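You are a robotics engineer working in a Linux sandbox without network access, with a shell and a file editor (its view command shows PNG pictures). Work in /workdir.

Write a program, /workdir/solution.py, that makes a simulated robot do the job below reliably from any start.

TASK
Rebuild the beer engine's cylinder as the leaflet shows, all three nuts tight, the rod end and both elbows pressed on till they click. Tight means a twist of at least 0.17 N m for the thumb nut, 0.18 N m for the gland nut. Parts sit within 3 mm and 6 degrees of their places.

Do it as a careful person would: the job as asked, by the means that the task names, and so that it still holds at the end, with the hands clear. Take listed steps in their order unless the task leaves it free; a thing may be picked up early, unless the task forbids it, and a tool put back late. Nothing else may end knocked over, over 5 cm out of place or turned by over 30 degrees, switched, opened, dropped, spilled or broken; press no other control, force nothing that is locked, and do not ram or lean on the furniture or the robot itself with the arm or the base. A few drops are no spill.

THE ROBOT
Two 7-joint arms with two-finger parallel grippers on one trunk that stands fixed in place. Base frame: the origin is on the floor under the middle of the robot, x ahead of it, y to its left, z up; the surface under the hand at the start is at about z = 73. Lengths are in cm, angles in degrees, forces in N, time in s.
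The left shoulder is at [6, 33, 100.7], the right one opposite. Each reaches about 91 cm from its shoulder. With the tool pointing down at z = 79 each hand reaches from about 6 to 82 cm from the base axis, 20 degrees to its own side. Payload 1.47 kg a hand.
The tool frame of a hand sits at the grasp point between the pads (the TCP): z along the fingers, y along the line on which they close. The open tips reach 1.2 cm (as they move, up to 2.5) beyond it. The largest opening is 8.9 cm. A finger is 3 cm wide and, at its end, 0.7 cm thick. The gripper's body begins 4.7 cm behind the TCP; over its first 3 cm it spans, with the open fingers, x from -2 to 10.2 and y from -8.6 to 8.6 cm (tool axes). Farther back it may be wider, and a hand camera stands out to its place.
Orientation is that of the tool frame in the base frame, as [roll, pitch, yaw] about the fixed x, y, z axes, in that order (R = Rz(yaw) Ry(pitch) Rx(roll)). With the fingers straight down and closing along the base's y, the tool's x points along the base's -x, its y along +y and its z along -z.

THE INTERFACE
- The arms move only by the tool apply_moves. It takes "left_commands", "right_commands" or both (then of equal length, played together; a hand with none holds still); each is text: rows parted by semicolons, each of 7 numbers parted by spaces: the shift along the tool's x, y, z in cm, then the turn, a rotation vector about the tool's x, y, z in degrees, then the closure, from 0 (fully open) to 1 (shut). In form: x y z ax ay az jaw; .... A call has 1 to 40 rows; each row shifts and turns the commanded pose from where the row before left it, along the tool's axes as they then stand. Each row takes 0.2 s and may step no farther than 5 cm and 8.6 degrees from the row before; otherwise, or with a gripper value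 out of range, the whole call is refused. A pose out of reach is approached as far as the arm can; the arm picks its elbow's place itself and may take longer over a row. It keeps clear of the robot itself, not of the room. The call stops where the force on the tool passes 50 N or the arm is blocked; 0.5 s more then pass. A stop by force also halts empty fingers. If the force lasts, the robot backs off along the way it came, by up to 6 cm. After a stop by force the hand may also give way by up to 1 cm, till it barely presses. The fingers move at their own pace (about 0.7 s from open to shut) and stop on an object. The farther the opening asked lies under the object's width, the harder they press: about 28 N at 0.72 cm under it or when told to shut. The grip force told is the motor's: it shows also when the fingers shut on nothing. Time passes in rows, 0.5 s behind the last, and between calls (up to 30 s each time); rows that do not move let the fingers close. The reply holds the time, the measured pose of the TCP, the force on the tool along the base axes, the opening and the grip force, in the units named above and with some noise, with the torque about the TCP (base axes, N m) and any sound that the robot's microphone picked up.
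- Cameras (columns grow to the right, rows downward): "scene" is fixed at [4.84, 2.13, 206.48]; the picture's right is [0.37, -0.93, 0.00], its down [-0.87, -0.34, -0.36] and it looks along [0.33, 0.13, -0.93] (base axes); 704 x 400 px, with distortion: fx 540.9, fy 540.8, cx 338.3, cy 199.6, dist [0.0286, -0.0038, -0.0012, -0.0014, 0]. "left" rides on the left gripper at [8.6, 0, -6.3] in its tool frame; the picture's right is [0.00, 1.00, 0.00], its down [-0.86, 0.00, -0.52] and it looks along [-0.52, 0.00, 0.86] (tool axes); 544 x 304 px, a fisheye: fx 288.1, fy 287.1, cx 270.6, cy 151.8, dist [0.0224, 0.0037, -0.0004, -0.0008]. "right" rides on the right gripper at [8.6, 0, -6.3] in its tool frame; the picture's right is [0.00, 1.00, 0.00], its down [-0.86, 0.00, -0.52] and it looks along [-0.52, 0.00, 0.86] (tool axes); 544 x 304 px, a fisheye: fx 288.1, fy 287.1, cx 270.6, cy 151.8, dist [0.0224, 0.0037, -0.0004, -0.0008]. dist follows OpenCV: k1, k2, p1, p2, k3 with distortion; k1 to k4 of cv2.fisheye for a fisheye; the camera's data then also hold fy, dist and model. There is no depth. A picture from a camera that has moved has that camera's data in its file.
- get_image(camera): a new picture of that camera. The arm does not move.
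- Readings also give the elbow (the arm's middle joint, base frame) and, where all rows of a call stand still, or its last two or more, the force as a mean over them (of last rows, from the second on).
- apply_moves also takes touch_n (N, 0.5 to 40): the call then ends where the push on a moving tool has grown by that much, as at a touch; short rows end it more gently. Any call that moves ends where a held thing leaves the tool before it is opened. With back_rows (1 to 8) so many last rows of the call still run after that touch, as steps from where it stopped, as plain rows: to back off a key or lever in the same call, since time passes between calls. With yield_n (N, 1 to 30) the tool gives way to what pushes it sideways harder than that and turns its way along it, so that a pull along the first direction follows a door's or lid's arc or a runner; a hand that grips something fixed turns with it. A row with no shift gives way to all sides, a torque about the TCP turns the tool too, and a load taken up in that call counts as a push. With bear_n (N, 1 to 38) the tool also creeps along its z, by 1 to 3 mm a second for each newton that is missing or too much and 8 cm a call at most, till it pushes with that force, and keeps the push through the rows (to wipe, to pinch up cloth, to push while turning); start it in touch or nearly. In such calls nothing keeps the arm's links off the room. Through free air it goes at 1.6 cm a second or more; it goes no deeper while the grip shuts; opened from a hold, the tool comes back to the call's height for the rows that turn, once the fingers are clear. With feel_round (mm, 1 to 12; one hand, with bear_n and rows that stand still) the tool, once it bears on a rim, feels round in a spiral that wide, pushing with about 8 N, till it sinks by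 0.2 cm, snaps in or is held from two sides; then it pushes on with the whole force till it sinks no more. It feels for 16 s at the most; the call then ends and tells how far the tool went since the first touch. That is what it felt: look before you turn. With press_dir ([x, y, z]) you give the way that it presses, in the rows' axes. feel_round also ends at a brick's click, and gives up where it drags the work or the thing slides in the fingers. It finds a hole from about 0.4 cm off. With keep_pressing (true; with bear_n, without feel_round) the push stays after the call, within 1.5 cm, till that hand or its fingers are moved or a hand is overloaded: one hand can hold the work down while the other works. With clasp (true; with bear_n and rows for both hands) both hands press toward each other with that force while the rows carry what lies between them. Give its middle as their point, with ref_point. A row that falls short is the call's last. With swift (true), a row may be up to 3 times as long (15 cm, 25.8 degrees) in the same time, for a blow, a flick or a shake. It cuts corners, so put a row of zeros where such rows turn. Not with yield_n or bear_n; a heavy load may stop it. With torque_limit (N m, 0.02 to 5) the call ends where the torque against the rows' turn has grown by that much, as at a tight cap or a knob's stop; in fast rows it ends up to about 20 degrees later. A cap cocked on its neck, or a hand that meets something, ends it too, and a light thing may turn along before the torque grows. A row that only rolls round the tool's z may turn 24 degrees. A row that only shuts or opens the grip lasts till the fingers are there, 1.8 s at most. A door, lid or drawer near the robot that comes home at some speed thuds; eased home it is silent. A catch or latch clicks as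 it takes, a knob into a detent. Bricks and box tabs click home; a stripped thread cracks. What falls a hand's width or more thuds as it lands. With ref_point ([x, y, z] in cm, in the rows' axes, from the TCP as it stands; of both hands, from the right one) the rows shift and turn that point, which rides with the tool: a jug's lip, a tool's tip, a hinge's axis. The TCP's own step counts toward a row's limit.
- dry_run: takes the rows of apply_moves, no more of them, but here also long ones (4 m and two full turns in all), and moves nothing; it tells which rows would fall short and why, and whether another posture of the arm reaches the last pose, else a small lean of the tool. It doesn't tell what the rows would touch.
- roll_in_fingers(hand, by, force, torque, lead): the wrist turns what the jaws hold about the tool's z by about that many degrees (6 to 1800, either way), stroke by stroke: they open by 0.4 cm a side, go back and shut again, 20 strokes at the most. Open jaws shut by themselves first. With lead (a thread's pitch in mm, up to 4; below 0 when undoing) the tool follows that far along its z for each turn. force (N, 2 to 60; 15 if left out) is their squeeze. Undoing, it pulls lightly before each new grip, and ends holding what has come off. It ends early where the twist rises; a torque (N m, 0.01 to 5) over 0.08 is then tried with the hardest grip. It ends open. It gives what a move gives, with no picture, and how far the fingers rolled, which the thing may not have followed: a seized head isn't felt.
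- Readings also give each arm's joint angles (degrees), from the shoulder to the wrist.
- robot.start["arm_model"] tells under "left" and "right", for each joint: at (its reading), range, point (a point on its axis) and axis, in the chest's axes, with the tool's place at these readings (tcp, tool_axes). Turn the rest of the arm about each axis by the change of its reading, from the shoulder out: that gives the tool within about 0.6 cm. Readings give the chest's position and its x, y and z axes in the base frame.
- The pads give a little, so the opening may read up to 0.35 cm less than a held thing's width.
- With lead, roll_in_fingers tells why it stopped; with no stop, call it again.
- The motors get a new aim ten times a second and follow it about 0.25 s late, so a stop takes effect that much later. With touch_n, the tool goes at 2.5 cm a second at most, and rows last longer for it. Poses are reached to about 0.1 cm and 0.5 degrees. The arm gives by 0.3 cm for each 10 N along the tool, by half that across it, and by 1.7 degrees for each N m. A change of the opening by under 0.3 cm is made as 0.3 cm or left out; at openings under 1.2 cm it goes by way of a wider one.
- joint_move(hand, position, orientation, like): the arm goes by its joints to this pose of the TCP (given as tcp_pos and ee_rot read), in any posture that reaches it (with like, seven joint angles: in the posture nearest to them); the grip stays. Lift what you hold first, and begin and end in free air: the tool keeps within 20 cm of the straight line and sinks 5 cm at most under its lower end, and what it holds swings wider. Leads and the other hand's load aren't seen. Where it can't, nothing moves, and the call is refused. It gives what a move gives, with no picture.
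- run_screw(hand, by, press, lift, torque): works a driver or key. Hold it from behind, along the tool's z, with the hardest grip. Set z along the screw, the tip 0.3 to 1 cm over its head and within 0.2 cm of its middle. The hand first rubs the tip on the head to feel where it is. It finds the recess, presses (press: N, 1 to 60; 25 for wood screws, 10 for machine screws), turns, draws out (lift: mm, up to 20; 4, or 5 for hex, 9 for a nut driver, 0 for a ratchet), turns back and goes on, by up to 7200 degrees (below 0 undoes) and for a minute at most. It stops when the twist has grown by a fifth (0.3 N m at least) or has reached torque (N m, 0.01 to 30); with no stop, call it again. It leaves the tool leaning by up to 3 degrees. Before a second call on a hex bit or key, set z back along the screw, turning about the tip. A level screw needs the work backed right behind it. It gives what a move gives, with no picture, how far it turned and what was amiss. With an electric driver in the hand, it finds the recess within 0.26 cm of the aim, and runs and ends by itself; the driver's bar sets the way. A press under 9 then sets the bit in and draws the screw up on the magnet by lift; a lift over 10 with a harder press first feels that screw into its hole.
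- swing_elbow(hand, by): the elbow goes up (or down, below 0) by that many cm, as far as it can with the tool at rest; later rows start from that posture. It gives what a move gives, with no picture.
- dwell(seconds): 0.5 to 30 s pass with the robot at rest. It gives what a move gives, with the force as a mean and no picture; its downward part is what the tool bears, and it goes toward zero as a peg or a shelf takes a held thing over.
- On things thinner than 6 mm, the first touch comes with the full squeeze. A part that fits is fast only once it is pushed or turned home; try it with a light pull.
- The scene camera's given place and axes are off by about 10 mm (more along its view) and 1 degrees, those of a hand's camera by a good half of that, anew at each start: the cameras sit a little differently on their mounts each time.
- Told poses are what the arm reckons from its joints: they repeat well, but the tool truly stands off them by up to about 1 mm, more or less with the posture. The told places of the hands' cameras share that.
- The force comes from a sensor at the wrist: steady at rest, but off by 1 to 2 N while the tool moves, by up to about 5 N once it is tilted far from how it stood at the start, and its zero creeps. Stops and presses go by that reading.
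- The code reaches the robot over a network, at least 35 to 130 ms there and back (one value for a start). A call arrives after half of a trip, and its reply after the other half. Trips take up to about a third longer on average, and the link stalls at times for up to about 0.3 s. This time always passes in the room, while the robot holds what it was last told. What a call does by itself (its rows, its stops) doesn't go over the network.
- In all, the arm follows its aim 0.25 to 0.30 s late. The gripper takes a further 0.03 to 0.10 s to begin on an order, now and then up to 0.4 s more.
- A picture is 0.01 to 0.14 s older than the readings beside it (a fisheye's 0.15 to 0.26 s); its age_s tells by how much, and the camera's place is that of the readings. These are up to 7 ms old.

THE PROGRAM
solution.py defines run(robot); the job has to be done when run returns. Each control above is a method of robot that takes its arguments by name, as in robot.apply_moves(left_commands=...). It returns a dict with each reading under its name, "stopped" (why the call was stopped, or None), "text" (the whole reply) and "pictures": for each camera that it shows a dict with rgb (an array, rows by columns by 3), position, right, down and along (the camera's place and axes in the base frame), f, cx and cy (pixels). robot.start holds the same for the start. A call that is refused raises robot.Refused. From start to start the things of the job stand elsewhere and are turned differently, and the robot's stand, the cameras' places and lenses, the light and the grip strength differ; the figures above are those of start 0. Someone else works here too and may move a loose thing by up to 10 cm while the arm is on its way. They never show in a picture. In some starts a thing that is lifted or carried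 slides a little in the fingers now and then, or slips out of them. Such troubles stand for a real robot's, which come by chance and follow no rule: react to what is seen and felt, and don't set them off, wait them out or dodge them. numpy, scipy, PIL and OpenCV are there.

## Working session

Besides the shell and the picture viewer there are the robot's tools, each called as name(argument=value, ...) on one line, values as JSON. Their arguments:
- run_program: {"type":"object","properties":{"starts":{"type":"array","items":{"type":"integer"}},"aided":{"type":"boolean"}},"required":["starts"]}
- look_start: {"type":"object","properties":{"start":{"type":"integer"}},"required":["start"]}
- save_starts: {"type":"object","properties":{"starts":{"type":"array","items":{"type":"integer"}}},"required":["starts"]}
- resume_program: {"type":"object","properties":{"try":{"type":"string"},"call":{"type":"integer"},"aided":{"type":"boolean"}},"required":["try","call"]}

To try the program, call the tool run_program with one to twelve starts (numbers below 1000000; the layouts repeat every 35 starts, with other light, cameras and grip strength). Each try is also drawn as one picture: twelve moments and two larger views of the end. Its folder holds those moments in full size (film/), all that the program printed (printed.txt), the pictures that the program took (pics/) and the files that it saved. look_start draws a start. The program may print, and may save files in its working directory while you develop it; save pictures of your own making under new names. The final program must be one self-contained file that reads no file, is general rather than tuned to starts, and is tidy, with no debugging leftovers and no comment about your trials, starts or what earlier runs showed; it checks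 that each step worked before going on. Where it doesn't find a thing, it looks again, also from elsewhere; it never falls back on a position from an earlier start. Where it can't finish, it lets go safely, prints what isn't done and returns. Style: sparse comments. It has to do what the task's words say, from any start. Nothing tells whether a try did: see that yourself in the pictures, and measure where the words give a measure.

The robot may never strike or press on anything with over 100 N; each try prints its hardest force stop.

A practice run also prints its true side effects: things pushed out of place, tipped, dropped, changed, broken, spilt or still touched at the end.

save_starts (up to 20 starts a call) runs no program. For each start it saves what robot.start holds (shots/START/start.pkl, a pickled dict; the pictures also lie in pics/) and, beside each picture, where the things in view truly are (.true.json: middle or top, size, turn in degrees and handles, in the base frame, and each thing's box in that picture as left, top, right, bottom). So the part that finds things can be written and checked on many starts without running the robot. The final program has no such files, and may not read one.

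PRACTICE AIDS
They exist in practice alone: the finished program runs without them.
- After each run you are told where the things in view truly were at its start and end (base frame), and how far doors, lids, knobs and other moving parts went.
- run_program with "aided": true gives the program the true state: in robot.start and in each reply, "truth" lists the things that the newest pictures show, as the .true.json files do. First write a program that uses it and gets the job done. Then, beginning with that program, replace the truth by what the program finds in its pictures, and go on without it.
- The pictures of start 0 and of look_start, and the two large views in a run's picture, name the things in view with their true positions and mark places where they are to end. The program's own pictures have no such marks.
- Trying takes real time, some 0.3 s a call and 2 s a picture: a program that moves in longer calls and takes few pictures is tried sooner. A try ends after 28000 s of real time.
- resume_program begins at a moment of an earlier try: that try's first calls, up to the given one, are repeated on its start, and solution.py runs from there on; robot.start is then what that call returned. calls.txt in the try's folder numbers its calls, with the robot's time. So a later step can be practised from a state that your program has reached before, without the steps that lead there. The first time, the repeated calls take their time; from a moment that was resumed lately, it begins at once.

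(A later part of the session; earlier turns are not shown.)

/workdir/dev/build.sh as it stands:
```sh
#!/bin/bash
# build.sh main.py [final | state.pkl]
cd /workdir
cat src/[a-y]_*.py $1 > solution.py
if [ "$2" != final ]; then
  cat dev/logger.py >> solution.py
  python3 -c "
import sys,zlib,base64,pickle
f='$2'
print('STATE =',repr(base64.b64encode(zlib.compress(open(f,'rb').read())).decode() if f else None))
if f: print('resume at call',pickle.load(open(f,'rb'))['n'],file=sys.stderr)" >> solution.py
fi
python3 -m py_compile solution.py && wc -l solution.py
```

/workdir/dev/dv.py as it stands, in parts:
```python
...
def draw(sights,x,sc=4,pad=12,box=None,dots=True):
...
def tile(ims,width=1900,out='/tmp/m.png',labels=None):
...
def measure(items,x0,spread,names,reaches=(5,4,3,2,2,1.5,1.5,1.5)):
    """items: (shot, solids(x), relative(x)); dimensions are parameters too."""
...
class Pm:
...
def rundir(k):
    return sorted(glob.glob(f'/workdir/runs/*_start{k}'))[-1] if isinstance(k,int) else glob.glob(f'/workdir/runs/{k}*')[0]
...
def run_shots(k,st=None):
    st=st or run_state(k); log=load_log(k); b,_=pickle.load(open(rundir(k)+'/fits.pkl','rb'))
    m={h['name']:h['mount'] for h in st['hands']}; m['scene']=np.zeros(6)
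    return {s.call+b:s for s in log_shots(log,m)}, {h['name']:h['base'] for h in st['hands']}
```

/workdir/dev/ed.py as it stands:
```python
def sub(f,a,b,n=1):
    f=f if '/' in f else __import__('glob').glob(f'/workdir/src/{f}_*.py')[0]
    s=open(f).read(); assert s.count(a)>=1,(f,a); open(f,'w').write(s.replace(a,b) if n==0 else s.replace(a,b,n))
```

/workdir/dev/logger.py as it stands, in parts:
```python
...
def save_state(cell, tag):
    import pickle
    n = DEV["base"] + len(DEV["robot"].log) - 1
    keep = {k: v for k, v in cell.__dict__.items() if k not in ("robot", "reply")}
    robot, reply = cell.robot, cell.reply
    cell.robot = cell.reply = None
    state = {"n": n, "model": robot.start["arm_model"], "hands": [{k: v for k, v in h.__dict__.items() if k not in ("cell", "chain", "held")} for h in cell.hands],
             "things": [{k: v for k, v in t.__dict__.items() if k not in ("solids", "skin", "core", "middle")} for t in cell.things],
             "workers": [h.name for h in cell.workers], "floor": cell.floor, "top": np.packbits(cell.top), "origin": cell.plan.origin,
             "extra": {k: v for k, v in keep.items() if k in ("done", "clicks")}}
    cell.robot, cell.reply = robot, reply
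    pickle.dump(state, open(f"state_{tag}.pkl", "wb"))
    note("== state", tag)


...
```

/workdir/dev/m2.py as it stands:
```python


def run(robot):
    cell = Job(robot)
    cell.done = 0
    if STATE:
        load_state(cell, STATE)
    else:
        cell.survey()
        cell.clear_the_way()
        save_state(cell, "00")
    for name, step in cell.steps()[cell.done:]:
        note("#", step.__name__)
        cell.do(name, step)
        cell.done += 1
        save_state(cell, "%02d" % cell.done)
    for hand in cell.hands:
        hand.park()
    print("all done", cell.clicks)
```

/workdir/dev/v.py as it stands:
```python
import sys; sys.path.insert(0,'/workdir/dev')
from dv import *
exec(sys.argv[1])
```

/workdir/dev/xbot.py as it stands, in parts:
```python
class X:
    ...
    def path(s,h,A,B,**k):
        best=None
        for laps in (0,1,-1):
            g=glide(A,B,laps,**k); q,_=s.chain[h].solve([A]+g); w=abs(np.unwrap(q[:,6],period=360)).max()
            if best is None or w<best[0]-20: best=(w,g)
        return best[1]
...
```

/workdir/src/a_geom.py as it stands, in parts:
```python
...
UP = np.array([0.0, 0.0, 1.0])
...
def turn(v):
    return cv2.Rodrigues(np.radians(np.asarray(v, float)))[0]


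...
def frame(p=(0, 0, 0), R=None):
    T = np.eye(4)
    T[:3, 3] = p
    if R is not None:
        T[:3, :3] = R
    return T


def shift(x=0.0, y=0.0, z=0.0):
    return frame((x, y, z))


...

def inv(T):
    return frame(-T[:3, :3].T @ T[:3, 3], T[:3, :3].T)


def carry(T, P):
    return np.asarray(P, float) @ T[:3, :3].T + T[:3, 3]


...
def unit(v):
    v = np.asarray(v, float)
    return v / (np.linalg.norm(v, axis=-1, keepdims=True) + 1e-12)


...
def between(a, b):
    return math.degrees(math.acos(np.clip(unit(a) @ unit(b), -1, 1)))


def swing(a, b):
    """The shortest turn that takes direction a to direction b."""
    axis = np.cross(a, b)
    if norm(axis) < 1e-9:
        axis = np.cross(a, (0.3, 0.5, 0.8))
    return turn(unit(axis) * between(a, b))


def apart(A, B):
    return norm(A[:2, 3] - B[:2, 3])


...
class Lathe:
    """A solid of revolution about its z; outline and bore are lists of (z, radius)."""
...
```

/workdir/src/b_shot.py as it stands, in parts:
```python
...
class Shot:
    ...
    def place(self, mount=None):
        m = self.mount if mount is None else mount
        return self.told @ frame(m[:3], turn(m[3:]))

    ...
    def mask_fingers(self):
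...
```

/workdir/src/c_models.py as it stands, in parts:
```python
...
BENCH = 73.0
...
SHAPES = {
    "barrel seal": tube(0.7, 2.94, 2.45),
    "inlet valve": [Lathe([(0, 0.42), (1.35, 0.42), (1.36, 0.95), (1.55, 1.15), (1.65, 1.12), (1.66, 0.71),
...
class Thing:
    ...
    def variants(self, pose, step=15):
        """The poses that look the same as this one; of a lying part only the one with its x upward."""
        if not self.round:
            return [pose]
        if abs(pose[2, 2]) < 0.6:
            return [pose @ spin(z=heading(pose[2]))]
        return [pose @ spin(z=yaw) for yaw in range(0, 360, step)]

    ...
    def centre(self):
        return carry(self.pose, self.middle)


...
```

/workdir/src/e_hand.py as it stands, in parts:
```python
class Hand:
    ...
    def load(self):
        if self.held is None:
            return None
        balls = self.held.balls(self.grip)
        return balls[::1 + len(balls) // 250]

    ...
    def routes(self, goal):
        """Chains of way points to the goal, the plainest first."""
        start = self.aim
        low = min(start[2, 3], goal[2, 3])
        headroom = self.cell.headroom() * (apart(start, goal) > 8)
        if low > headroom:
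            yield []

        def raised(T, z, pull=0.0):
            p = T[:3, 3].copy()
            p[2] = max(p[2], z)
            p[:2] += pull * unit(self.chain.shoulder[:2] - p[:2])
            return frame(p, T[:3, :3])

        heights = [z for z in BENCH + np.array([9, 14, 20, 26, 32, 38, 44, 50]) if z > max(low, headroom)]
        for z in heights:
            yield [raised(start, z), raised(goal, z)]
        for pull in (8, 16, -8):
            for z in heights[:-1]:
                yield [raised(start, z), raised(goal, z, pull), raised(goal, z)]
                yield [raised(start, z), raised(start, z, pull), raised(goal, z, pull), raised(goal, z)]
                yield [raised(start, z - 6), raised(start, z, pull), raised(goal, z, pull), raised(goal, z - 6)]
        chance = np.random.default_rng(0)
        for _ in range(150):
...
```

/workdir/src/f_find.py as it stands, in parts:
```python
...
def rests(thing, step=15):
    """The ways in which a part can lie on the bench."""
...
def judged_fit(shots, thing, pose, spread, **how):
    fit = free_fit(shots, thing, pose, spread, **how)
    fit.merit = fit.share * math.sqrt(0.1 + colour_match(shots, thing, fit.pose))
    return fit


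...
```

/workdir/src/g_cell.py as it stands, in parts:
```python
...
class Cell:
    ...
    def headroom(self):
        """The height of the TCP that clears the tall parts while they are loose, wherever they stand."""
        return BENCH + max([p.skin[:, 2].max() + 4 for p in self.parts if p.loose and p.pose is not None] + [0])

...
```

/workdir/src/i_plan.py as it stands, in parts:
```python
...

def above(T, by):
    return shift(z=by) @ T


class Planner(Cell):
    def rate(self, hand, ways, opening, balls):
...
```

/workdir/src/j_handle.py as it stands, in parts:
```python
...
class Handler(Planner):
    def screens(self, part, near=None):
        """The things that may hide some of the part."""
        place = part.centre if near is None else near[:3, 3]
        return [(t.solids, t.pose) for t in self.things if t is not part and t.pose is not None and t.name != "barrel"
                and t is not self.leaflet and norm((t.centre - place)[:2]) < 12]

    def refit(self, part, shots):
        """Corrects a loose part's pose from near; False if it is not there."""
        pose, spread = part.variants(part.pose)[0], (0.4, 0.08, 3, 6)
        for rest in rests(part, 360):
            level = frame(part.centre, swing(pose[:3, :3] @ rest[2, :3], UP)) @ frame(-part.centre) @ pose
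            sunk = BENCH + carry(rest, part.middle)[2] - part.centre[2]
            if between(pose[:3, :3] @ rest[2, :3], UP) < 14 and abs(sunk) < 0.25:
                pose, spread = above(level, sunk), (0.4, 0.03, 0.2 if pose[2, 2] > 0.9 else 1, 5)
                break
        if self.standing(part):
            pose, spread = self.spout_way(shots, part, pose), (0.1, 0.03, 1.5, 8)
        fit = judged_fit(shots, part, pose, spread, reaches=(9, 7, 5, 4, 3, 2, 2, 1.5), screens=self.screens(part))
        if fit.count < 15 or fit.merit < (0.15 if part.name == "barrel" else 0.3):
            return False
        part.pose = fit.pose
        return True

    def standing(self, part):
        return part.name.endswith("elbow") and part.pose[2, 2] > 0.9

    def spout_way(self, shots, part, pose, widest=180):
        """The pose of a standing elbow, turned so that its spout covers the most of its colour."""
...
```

View /tmp/m.png

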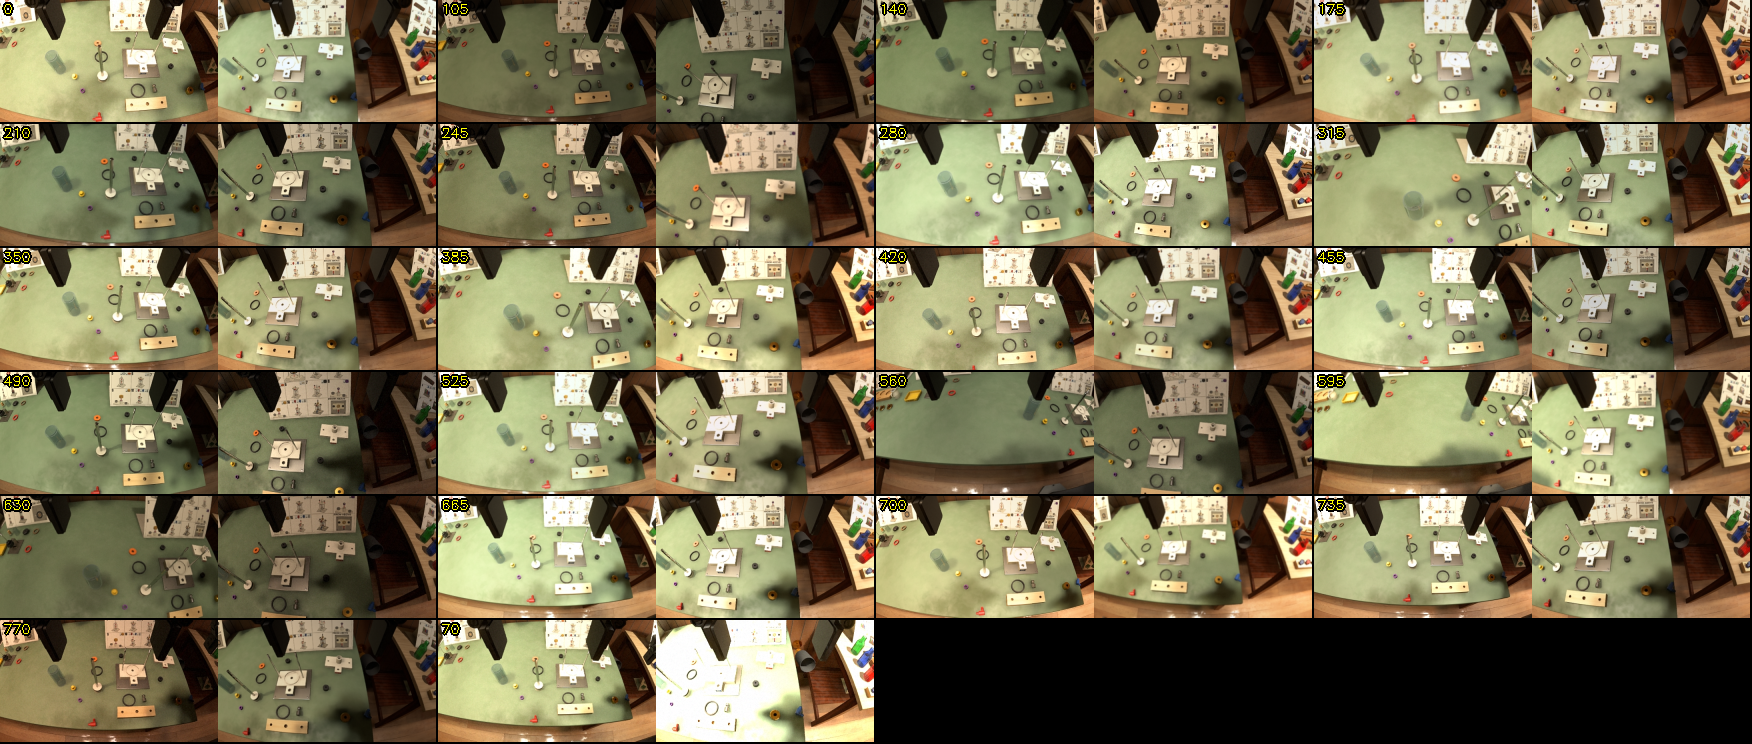

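```bash
cd /workdir && cat > /tmp/e.py <<'EOF'
import sys; sys.path.insert(0,'/workdir/dev')
from ed import sub
sub('e','''        headroom = self.cell.headroom() * (apart(start, goal) > 8)
        if low > headroom:
            yield []

        def raised(T, z, pull=0.0):
            p = T[:3, 3].copy()
            p[2] = max(p[2], z)
            p[:2] += pull * unit(self.chain.shoulder[:2] - p[:2])
            return frame(p, T[:3, :3])

        heights = [z for z in BENCH + np.array([9, 14, 20, 26, 32, 38, 44, 50]) if z > max(low, headroom)]
''','''        headroom = self.cell.headroom() if self.held is None and apart(start, goal) > 8 else 0

        def raised(T, z, pull=0.0):
            p = T[:3, 3].copy()
            p[2] = max(p[2], z)
            p[:2] += pull * unit(self.chain.shoulder[:2] - p[:2])
            return frame(p, T[:3, :3])

        if self.held and goal[2, 3] > start[2, 3] + 6:
            for lift, gap, aside in product((0, 3), (8, 11, 15), (0, 50, -50)):
                beside = frame(goal[:3, 3] + gap * turn((0, 0, aside)) @ unit((start - goal)[:3, 3] * (1, 1, 0)), goal[:3, :3])
                if gap < apart(start, goal):
                    yield [above(start, lift), above(beside, start[2, 3] + lift - goal[2, 3]), beside]
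        if low > headroom:
            yield []
        levels = np.r_[low + 1.5, low + 3, BENCH + np.array([9, 14, 20, 26, 32, 38, 44, 50])]
        heights = np.sort(levels[levels > max(low, headroom)])
''')
sub('i','''def above(T, by):
    return shift(z=by) @ T


''','')
sub('a','''def inv(T):''','''def above(T, by):
    return shift(z=by) @ T


def inv(T):''')
sub('j','''        pose, spread = part.variants(part.pose)[0], (0.4, 0.08, 3, 6)
        for rest in rests(part, 360):
            level = frame(part.centre, swing(pose[:3, :3] @ rest[2, :3], UP)) @ frame(-part.centre) @ pose
            sunk = BENCH + carry(rest, part.middle)[2] - part.centre[2]
            if between(pose[:3, :3] @ rest[2, :3], UP) < 14 and abs(sunk) < 0.25:
                pose, spread = above(level, sunk), (0.4, 0.03, 0.2 if pose[2, 2] > 0.9 else 1, 5)
                break
        if self.standing(part):
            pose, spread = self.spout_way(shots, part, pose), (0.1, 0.03, 1.5, 8)
        fit = judged_fit(shots, part, pose, spread, reaches=(9, 7, 5, 4, 3, 2, 2, 1.5), screens=self.screens(part))
        if fit.count''','''        pose = part.variants(part.pose)[0]
        guesses = [(pose, (0.4, 0.1, 4, 6), 0)]
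        for rest in rests(part, 360):
            up, sunk = pose[:3, :3] @ rest[2, :3], BENCH + carry(rest, part.middle)[2] - part.centre[2]
            if between(up, UP) < 14 and abs(sunk) < 0.3:
                level = frame(part.centre + sunk * UP, swing(up, UP)) @ frame(-part.centre) @ pose
                guesses.append((level, (0.4, 0.03, 0.2 if abs(pose[2, 2]) > 0.9 else 1, 5), 0.07))
        if self.standing(part):
            guesses = [(self.spout_way(shots, part, pose), (0.1, 0.03, 1.5, 8), 0)]
        fits = [judged_fit(shots, part, T, spread, reaches=(9, 7, 5, 4, 3, 2, 2, 1.5), screens=self.screens(part))
                for T, spread, _ in guesses]
        fit = fits[np.argmax([f.merit + bonus for f, (_, _, bonus) in zip(fits, guesses)])]
        if fit.count''')
EOF
python3 /tmp/e.py && bash dev/build.sh dev/m2.py && python3 dev/v.py "
ims=[]
for k in (71,74,77):
  show_fits(k,0,100,sc=420,tags=('look_at_hold',)); ims.append(cv2.imread('/tmp/m.png'))
tile(ims,width=1750)"; grep -h "close\|hold" runs/024_start7[124578]/notes.txt
```

```text
2451 solution.py
[47] close True 0.87 27.9 err [0.04 0.11 0.05] tilt 0/0
[50]   fit look_at_hold [-0.03  0.01 -0.03  0.04  0.  ] n 242 share 0.43
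[50]   fit look_at_hold [ 0.02  0.01 -0.16 -1.2   0.  ] n 240 share 0.54
[50] hold err [0.03 0.09 0.02] tilt 0/0
[33] close True 0.97 27.9 err [0.01 0.01 0.05] tilt 0/0
[36]   fit look_at_hold [0.01 0.01 0.02 0.04 0.  ] n 241 share 0.42
[36]   fit look_at_hold [-0.1   0.    0.09 -3.16  0.  ] n 245 share 0.43
[36] hold err [-0.04 -0.01  0.07] tilt 0/0
[71] close True 0.91 27.6 err [-0.06  0.04  0.05] tilt 0/0
[74]   fit look_at_hold [-0.03  0.01 -0.02  0.16  0.  ] n 185 share 0.39
[74]   fit look_at_hold [-0.18  0.   -0.02 -1.82  0.  ] n 168 share 0.57
[74] hold err [-0.05 -0.21  0.06] tilt 0/2
[46] close True 0.97 27.4 err [ 0.02 -0.07  0.05] tilt 0/0
[49]   fit look_at_hold [0.   0.   0.01 0.13 0.  ] n 211 share 0.46
[49]   fit look_at_hold [-0.21  0.    0.18 -3.5   0.  ] n 210 share 0.41
[49] hold err [ 0.06 -0.01 -0.01] tilt 0/0
[48] close True 0.96 27.5 err [ 0.05 -0.02  0.06] tilt 0/0
[51]   fit look_at_hold [0.01 0.   0.01 0.12 0.  ] n 192 share 0.49
[51]   fit look_at_hold [-0.19  0.01  0.12 -2.79  0.  ] n 188 share 0.64
[51] hold err [-0.  -0.2  0.1] tilt 0/3
[47] close True 0.92 27.8 err [-0.08  0.08  0.05] tilt 0/0
[50]   fit look_at_hold [-0.03  0.01 -0.03 -0.05  0.  ] n 196 share 0.53
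[50]   fit look_at_hold [ 0.05  0.01 -0.1  -0.86  0.  ] n 194 share 0.49
[50] hold err [ 0.03  0.03 -0.05] tilt 0/0
```

View /tmp/m.png

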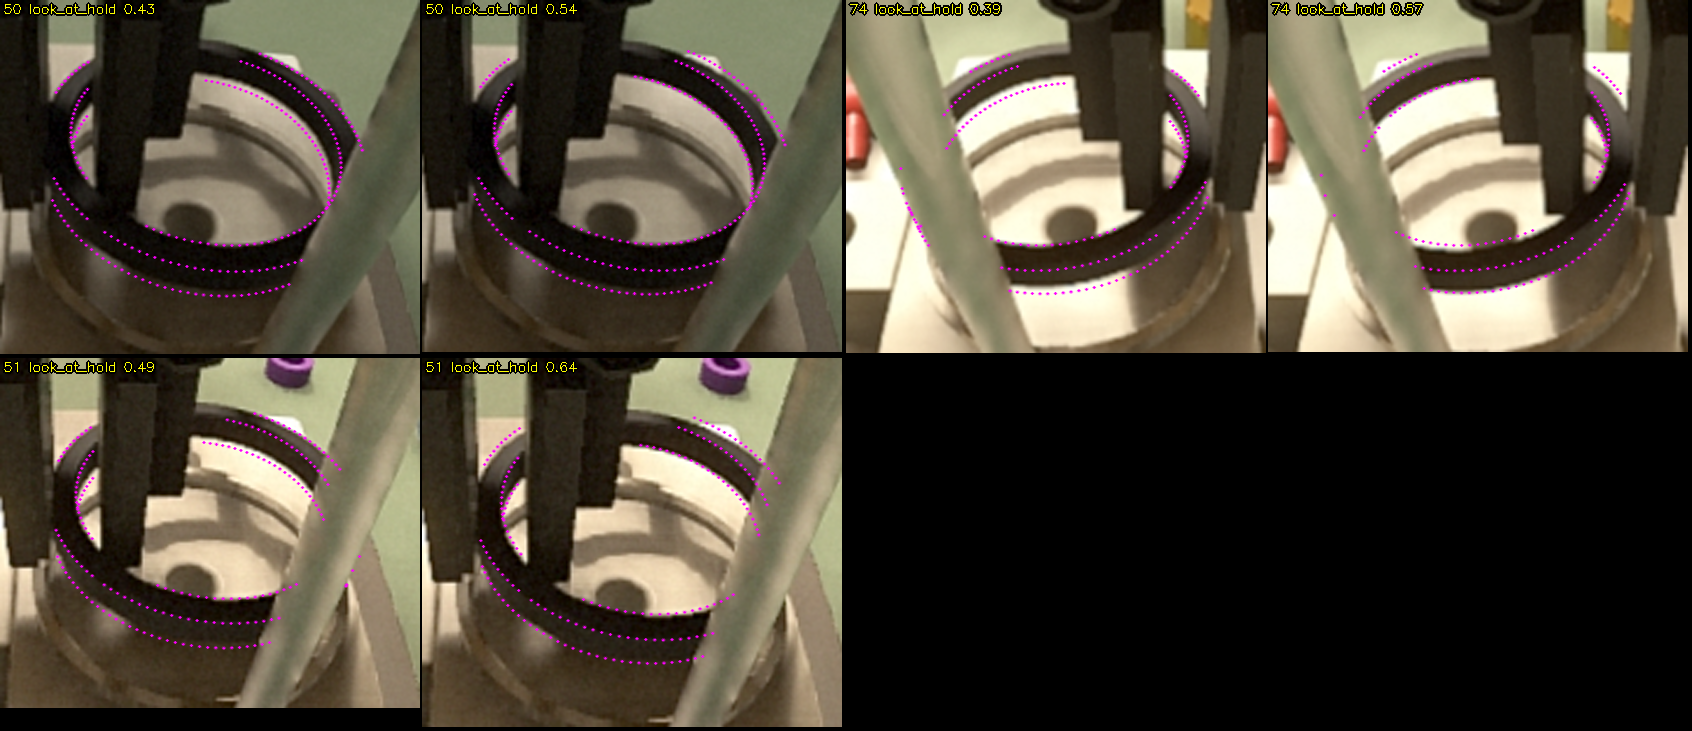

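```bash
cd /workdir && cat > /tmp/ms.py <<'EOF'
ims=[]
for k in (71,74,75,77,78):
    st=pickle.load(open(rundir(k)+'/state_00.pkl','rb')); sh,bases=run_shots(k,st)
    ks=sorted(c for c in sh if c>st['n'])[:2]
    ss=[sh[c] for c in ks]
    for s in ss: s.mask_fingers()
    P=min((t['pose'] for t in st['things'] if t['name']=='barrel seal'),key=lambda T:apart(T,ss[1].tool))
    P=frame((*P[:2,3],73))
    pm=Pm(x=(0,.3),y=(0,.3),z=(0,.05),R=(2.94,.2),r=(2.45,.2),h=(.7,.2),Rt=(2.9,.2),rt=(2.5,.2))
    def sol(x):
        o=pm(x); return [Lathe([(0,o.R),(o.h,o.Rt)],[(0,o.r),(o.h,o.rt)])]
    f,sg=measure([(s,sol,lambda x,s=s:inv(s.place())@shift(*x[:3])@P) for s in ss],pm.x0,pm.sp,pm.names)
    ims.append(draw([sg[1]],f.x,sc=600,dots=k!=77))
tile(ims[1:4])
EOF
python3 dev/v.py "$(cat /tmp/ms.py)"
```

```text
x=0.002(0.035) y=0.014(0.007) z=0.023(0.044) R=2.943(0.023) r=2.472(0.021) h=0.633(0.041) Rt=2.915(0.014) rt=2.484(0.013)
share [0.94 0.89]
x=-0.040(0.033) y=-0.023(0.012) z=0.021(0.046) R=2.963(0.020) r=2.471(0.017) h=0.582(0.039) Rt=2.955(0.015) rt=2.497(0.014)
share [0.9  0.87]
x=-0.130(0.034) y=0.071(0.020) z=0.006(0.047) R=2.978(0.024) r=2.461(0.020) h=0.579(0.044) Rt=2.918(0.015) rt=2.491(0.015)
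share [0.88 0.77]
x=-0.069(0.035) y=0.046(0.011) z=-0.008(0.045) R=2.955(0.021) r=2.457(0.018) h=0.622(0.039) Rt=2.911(0.014) rt=2.486(0.014)
share [0.96 0.91]
x=-0.010(0.041) y=-0.006(0.009) z=0.016(0.047) R=2.926(0.029) r=2.507(0.025) h=0.639(0.055) Rt=2.943(0.016) rt=2.484(0.017)
share [0.79 0.72]
```

View /tmp/m.png

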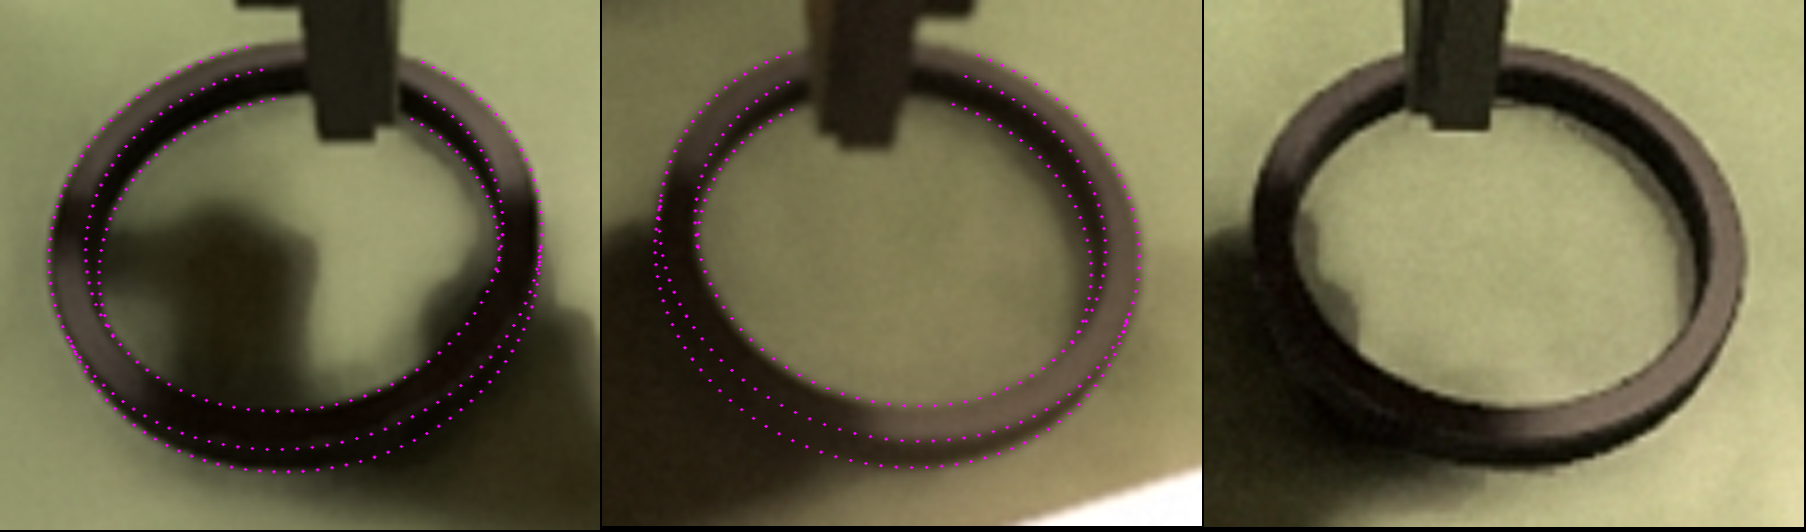

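```bash
cd /workdir && sed -i 's/"barrel seal": tube(0.7, 2.94, 2.45)/"barrel seal": tube(0.62, 2.94, 2.48)/' src/c_models.py && bash dev/build.sh dev/m2.py
```

```text
2451 solution.py
```

run_program(starts=[71,81], aided=true)

```text
start 71: the program ran to its end; ended at 145 s after 77 calls; force stops 0; side effects: none; picture: runs/026_start71/film.png
truly, at the start (base frame, cm): inlet valve middle [44.7, 12.3, 74.4], turned -113.0 degrees; barrel seal middle [39.6, 33.7, 73.3], turned -111.0 degrees; barrel seal middle [44.5, 46.1, 73.3], turned -141.0 degrees; cylinder barrel middle [73.3, 16.9, 78.9], turned 74.0 degrees; piston middle [60.2, 34.0, 83.5], turned -117.0 degrees; piston flap middle [54.7, 48.2, 73.4], turned 40.0 degrees; top end middle [71.4, -4.7, 75.2], turned -89.0 degrees; rod seal middle [54.8, 40.1, 73.5], turned -126.0 degrees; thumb nut middle [53.8, 1.5, 73.9], turned 150.0 degrees; thumb nut middle [76.6, 10.4, 73.9], turned -164.0 degrees; gland nut middle [60.6, 0.8, 74.0], turned 48.0 degrees; rod end middle [46.1, 24.4, 73.9], turned 153.0 degrees; inlet elbow middle [57.9, -6.4, 73.7], turned 34.0 degrees; outlet elbow middle [44.8, 41.3, 73.7], turned 155.0 degrees
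truly, at the end (base frame, cm): inlet valve middle [44.7, 12.3, 74.4], turned -113.0 degrees; barrel seal middle [60.9, 17.0, 76.5], turned -151.0 degrees; barrel seal middle [44.5, 46.1, 73.3], turned -141.0 degrees; cylinder barrel middle [73.3, 16.9, 78.9], turned 74.0 degrees; piston middle [60.2, 34.0, 83.5], turned -117.0 degrees; piston flap middle [54.7, 48.2, 73.4], turned 40.0 degrees; top end middle [71.4, -4.7, 75.2], turned -89.0 degrees; rod seal middle [54.8, 40.1, 73.5], turned -126.0 degrees; thumb nut middle [53.8, 1.5, 73.9], turned 150.0 degrees; thumb nut middle [76.6, 10.4, 73.9], turned -164.0 degrees; gland nut middle [60.6, 0.8, 74.0], turned 48.0 degrees; rod end middle [46.1, 24.4, 73.9], turned 153.0 degrees; inlet elbow middle [57.9, -6.4, 73.7], turned 34.0 degrees; outlet elbow middle [44.8, 41.3, 73.7], turned 155.0 degrees; cylinder leaflet middle [91.0, 17.3, 86.3], turned -87.0 degrees; blue stopper middle [51.3, -53.5, 76.4], turned 90.0 degrees
_pickle.PicklingError: Can't pickle <class '<run_path>.Grip'>: import of module '<run_path>' failed
real 150 cpu 24

start 81: the program ran to its end; ended at 153 s after 78 calls; force stops 0; side effects: none; picture: runs/026_start81/film.png
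truly, at the start (base frame, cm): inlet valve middle [58.1, 36.8, 74.4], turned 73.0 degrees; barrel seal middle [52.3, 14.9, 73.3], turned 146.0 degrees; barrel seal middle [56.9, 28.8, 73.3], turned -103.0 degrees; cylinder barrel middle [64.3, 20.2, 78.9], turned 161.0 degrees; piston middle [67.3, 36.1, 83.5], turned -77.0 degrees; piston flap middle [65.6, 28.1, 73.4], turned 8.0 degrees; top end middle [64.9, -12.7, 75.2], turned 126.0 degrees; rod seal middle [77.7, 40.3, 73.5], turned -87.0 degrees; thumb nut middle [52.5, -7.9, 73.9], turned 65.0 degrees; thumb nut middle [49.1, -19.4, 73.9], turned 109.0 degrees; gland nut middle [51.3, 4.5, 74.0], turned -133.0 degrees; rod end middle [44.0, -8.3, 73.9], turned -57.0 degrees; inlet elbow middle [51.1, 19.4, 73.7], turned -115.0 degrees; outlet elbow middle [44.8, -12.6, 73.7], turned -14.0 degrees
truly, at the end (base frame, cm): inlet valve middle [58.1, 36.8, 74.4], turned 73.0 degrees; barrel seal middle [65.9, 7.0, 76.6], turned 56.0 degrees; barrel seal middle [56.9, 28.8, 73.3], turned -103.0 degrees; cylinder barrel middle [64.3, 20.2, 78.9], turned 161.0 degrees; piston middle [67.3, 36.1, 83.5], turned -77.0 degrees; piston flap middle [65.6, 28.1, 73.4], turned 8.0 degrees; top end middle [64.9, -12.7, 75.2], turned 126.0 degrees; rod seal middle [77.7, 40.3, 73.5], turned -87.0 degrees; thumb nut middle [52.5, -7.9, 73.9], turned 65.0 degrees; thumb nut middle [49.1, -19.4, 73.9], turned 109.0 degrees; gland nut middle [51.3, 4.5, 74.0], turned -133.0 degrees; rod end middle [44.0, -8.3, 73.9], turned -57.0 degrees; inlet elbow middle [51.1, 19.4, 73.7], turned -115.0 degrees; outlet elbow middle [44.8, -12.6, 73.7], turned -14.0 degrees; cylinder leaflet middle [94.2, 6.7, 86.3], turned -94.0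 degrees
_pickle.PicklingError: Can't pickle <class '<run_path>.Grip'>: import of module '<run_path>' failed
real 158 cpu 24
```

```bash
cd /workdir && sed -i 's/if k not in ("cell", "chain", "held")}/if k not in ("cell", "chain", "held", "way")}/' dev/logger.py && bash dev/build.sh dev/m2.py && tail -12 runs/026_start81/notes.txt | cut -c1-200; grep -v "fit " runs/026_start71/notes.txt | head -12 | cut -c1-250
```

```text
2451 solution.py
    _run(r)
    ~~~~^^^
  File "solution.py", line 2264, in run
    save_state(cell, "%02d" % cell.done)
    ~~~~~~~~~~^^^^^^^^^^^^^^^^^^^^^^^^^^
  File "solution.py", line 2350, in save_state
    pickle.dump(state, open(f"state_{tag}.pkl", "wb"))
    ~~~~~~~~~~~^^^^^^^^^^^^^^^^^^^^^^^^^^^^^^^^^^^^^^^
_pickle.PicklingError: Can't pickle <class '<run_path>.Grip'>: import of module '<run_path>' failed

[78] !! _pickle.PicklingError: Can't pickle <class '<run_path>.Grip'>: import of module '<run_path>' failed
[78] !! real 158 cpu 24
[38] == state 00
[38] # lower_seal
[38] move barrel seal left p0 w0.9 s3.7 
[47] close True 0.97 27.7 err [0.11 0.13 0.08] tilt 0/0
[50] hold err [ 0.03  0.06 -0.03] tilt 1/0
[55]   ~ stopped in row 6: TOUCH
[55] lower 0.27 [0.02 0.25 0.25] err [0.12 0.07 0.  ] tilt 0/0
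[63]   ~ stopped in row 14: TOUCH
[73]   ~ stopped in row 3: the held thing left the tool; the commanded pose is now the measured one
[74] press True 0.23:3 0.19:7 -0.01:7 -0.02:9 -0.06:13 -0.05:16 -0.03:11 -0.00:5 -0.00:4 0.03:1 0.11:-0 
[77] seated barrel seal (0.2,-0.1,3.2-3.9 y-151 t0) saw [ 0.03 -0.05  0.05] tilt 1 yaw -0.0 merit 0.72 n 259
[77] Traceback (most recent call last):
```

run_program(starts=[71,81], aided=true)

```text
start 71: the program ran to its end; ended at 1230 s after 559 calls; force stops 0; side effects: none; picture: runs/027_start71/film.png
truly, at the start (base frame, cm): inlet valve middle [44.7, 12.3, 74.4], turned -113.0 degrees; barrel seal middle [39.6, 33.7, 73.3], turned -111.0 degrees; barrel seal middle [44.5, 46.1, 73.3], turned -141.0 degrees; cylinder barrel middle [73.3, 16.9, 78.9], turned 74.0 degrees; piston middle [60.2, 34.0, 83.5], turned -117.0 degrees; piston flap middle [54.7, 48.2, 73.4], turned 40.0 degrees; top end middle [71.4, -4.7, 75.2], turned -89.0 degrees; rod seal middle [54.8, 40.1, 73.5], turned -126.0 degrees; thumb nut middle [53.8, 1.5, 73.9], turned 150.0 degrees; thumb nut middle [76.6, 10.4, 73.9], turned -164.0 degrees; gland nut middle [60.6, 0.8, 74.0], turned 48.0 degrees; rod end middle [46.1, 24.4, 73.9], turned 153.0 degrees; inlet elbow middle [57.9, -6.4, 73.7], turned 34.0 degrees; outlet elbow middle [44.8, 41.3, 73.7], turned 155.0 degrees
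truly, at the end (base frame, cm): inlet valve middle [60.8, 17.0, 76.3], turned -113.0 degrees; barrel seal middle [60.9, 17.0, 76.5], turned 61.0 degrees; cylinder barrel middle [60.8, 17.0, 82.1], turned 14.0 degrees; piston middle [49.6, 34.4, 74.4], turned -14.0 degrees; top end middle [59.4, 17.1, 90.3], turned -90.0 degrees; rod seal middle [54.8, 40.1, 73.5], turned -126.0 degrees; thumb nut middle [60.8, 22.0, 90.6], turned 34.0 degrees; thumb nut middle [60.8, 12.0, 90.9], turned -15.0 degrees; gland nut middle [60.6, 0.8, 74.0], turned 48.0 degrees; rod end middle [44.9, 24.4, 73.9], turned -115.0 degrees; inlet elbow middle [57.9, -6.4, 73.7], turned 34.0 degrees; outlet elbow middle [44.8, 41.3, 73.7], turned 155.0 degrees; blue stopper middle [51.3, -53.5, 76.4], turned 90.0 degrees; red stopper middle [51.3, -59.5, 76.4], turned 90.0 degrees
lower_seal: the left hand was stopped on its way: stopped in row 15 (left hand): the held thing left the tool; the commanded pose is now the measured one
upper_seal: the barrel seal does not go in
second_nut: the thumb nut has left the fingers
second_nut: no grip for the thumb nut
second_nut: no grip for the thumb nut
second_nut: no grip for the thumb nut
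<run_path>.Trouble: no grip for the thumb nut
real 1598 cpu 102

start 81: the program ran to its end; ended at 200 s after 96 calls; force stops 0; side effects: none; picture: runs/027_start81/film.png
truly, at the start (base frame, cm): inlet valve middle [58.1, 36.8, 74.4], turned 73.0 degrees; barrel seal middle [52.3, 14.9, 73.3], turned 146.0 degrees; barrel seal middle [56.9, 28.8, 73.3], turned -103.0 degrees; cylinder barrel middle [64.3, 20.2, 78.9], turned 161.0 degrees; piston middle [67.3, 36.1, 83.5], turned -77.0 degrees; piston flap middle [65.6, 28.1, 73.4], turned 8.0 degrees; top end middle [64.9, -12.7, 75.2], turned 126.0 degrees; rod seal middle [77.7, 40.3, 73.5], turned -87.0 degrees; thumb nut middle [52.5, -7.9, 73.9], turned 65.0 degrees; thumb nut middle [49.1, -19.4, 73.9], turned 109.0 degrees; gland nut middle [51.3, 4.5, 74.0], turned -133.0 degrees; rod end middle [44.0, -8.3, 73.9], turned -57.0 degrees; inlet elbow middle [51.1, 19.4, 73.7], turned -115.0 degrees; outlet elbow middle [44.8, -12.6, 73.7], turned -14.0 degrees
truly, at the end (base frame, cm): inlet valve middle [60.8, 31.1, 74.1], turned 0.0 degrees; barrel seal middle [65.9, 7.0, 76.6], turned 57.0 degrees; barrel seal middle [56.9, 28.8, 73.3], turned -103.0 degrees; cylinder barrel middle [64.3, 20.2, 78.9], turned 161.0 degrees; piston middle [67.3, 36.1, 83.5], turned -77.0 degrees; piston flap middle [65.6, 28.1, 73.4], turned 8.0 degrees; top end middle [64.9, -12.7, 75.2], turned 126.0 degrees; rod seal middle [77.7, 40.3, 73.5], turned -87.0 degrees; thumb nut middle [52.5, -7.9, 73.9], turned 65.0 degrees; thumb nut middle [49.1, -19.4, 73.9], turned 109.0 degrees; gland nut middle [51.3, 4.5, 74.0], turned -133.0 degrees; rod end middle [44.0, -8.3, 73.9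], turned -57.0 degrees; inlet elbow middle [51.1, 19.4, 73.7], turned -115.0 degrees; outlet elbow middle [44.8, -12.6, 73.7], turned -14.0 degrees
valve: no grip for the inlet valve
valve: no grip for the inlet valve
valve: no grip for the inlet valve
valve: no grip for the inlet valve
<run_path>.Trouble: no grip for the inlet valve
real 216 cpu 49
```

```bash
cd /workdir; ls; ls src dev runs | head -100; wc -l src/*
```

```text
__pycache__
dev
pics
runs
shots
solution.py
src
start0
dev:
build.sh
col1.py
crop.py
dv.py
ed.py
keep
lib0.py
logger.py
m1.py
m2.py
m3.py
m_survey.py
meas1.py
meas2.py
meas3.py
meas4.py
meas5.py
mont.py
off.py
offall.sh
t1.py
t10.py
t11.py
t12.py
t13.py
t2.py
t3.py
t4.py
t5.py
t6.py
t7.py
t8.py
t9.py
v.py
x1.py
x2.py
x_lib.py
xbot.py

runs:
004_start0
005_start0
006_start0
007_start35
008_start36
008_start37
008_start38
008_start39
008_start40
008_start41
008_start42
008_start43
008_start44
008_start45
008_start46
008_start47
009_start35
010_start35
011_start35
012_start35
013_start35
014_start35
015_start35
016_start35
017_start35
018_start35
019_start35
020_start35
021_start35
022_start35
023_start35
024_start70
024_start71
024_start72
024_start73
024_start74
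024_start75
024_start76
024_start77
024_start78
024_start79
024_start80
024_start81
026_start71
026_start81
027_start71
027_start81

src:
a_geom.py
b_shot.py
c_models.py
d_arm.py
e_hand.py
f_find.py
g_cell.py
h_grips.py
i_plan.py
j_handle.py
   217 src/a_geom.py
   178 src/b_shot.py
   155 src/c_models.py
    83 src/d_arm.py
   296 src/e_hand.py
   319 src/f_find.py
   152 src/g_cell.py
   123 src/h_grips.py
   138 src/i_plan.py
   320 src/j_handle.py
    65 src/k_nuts.py
   202 src/l_job.py
  2248 total
```

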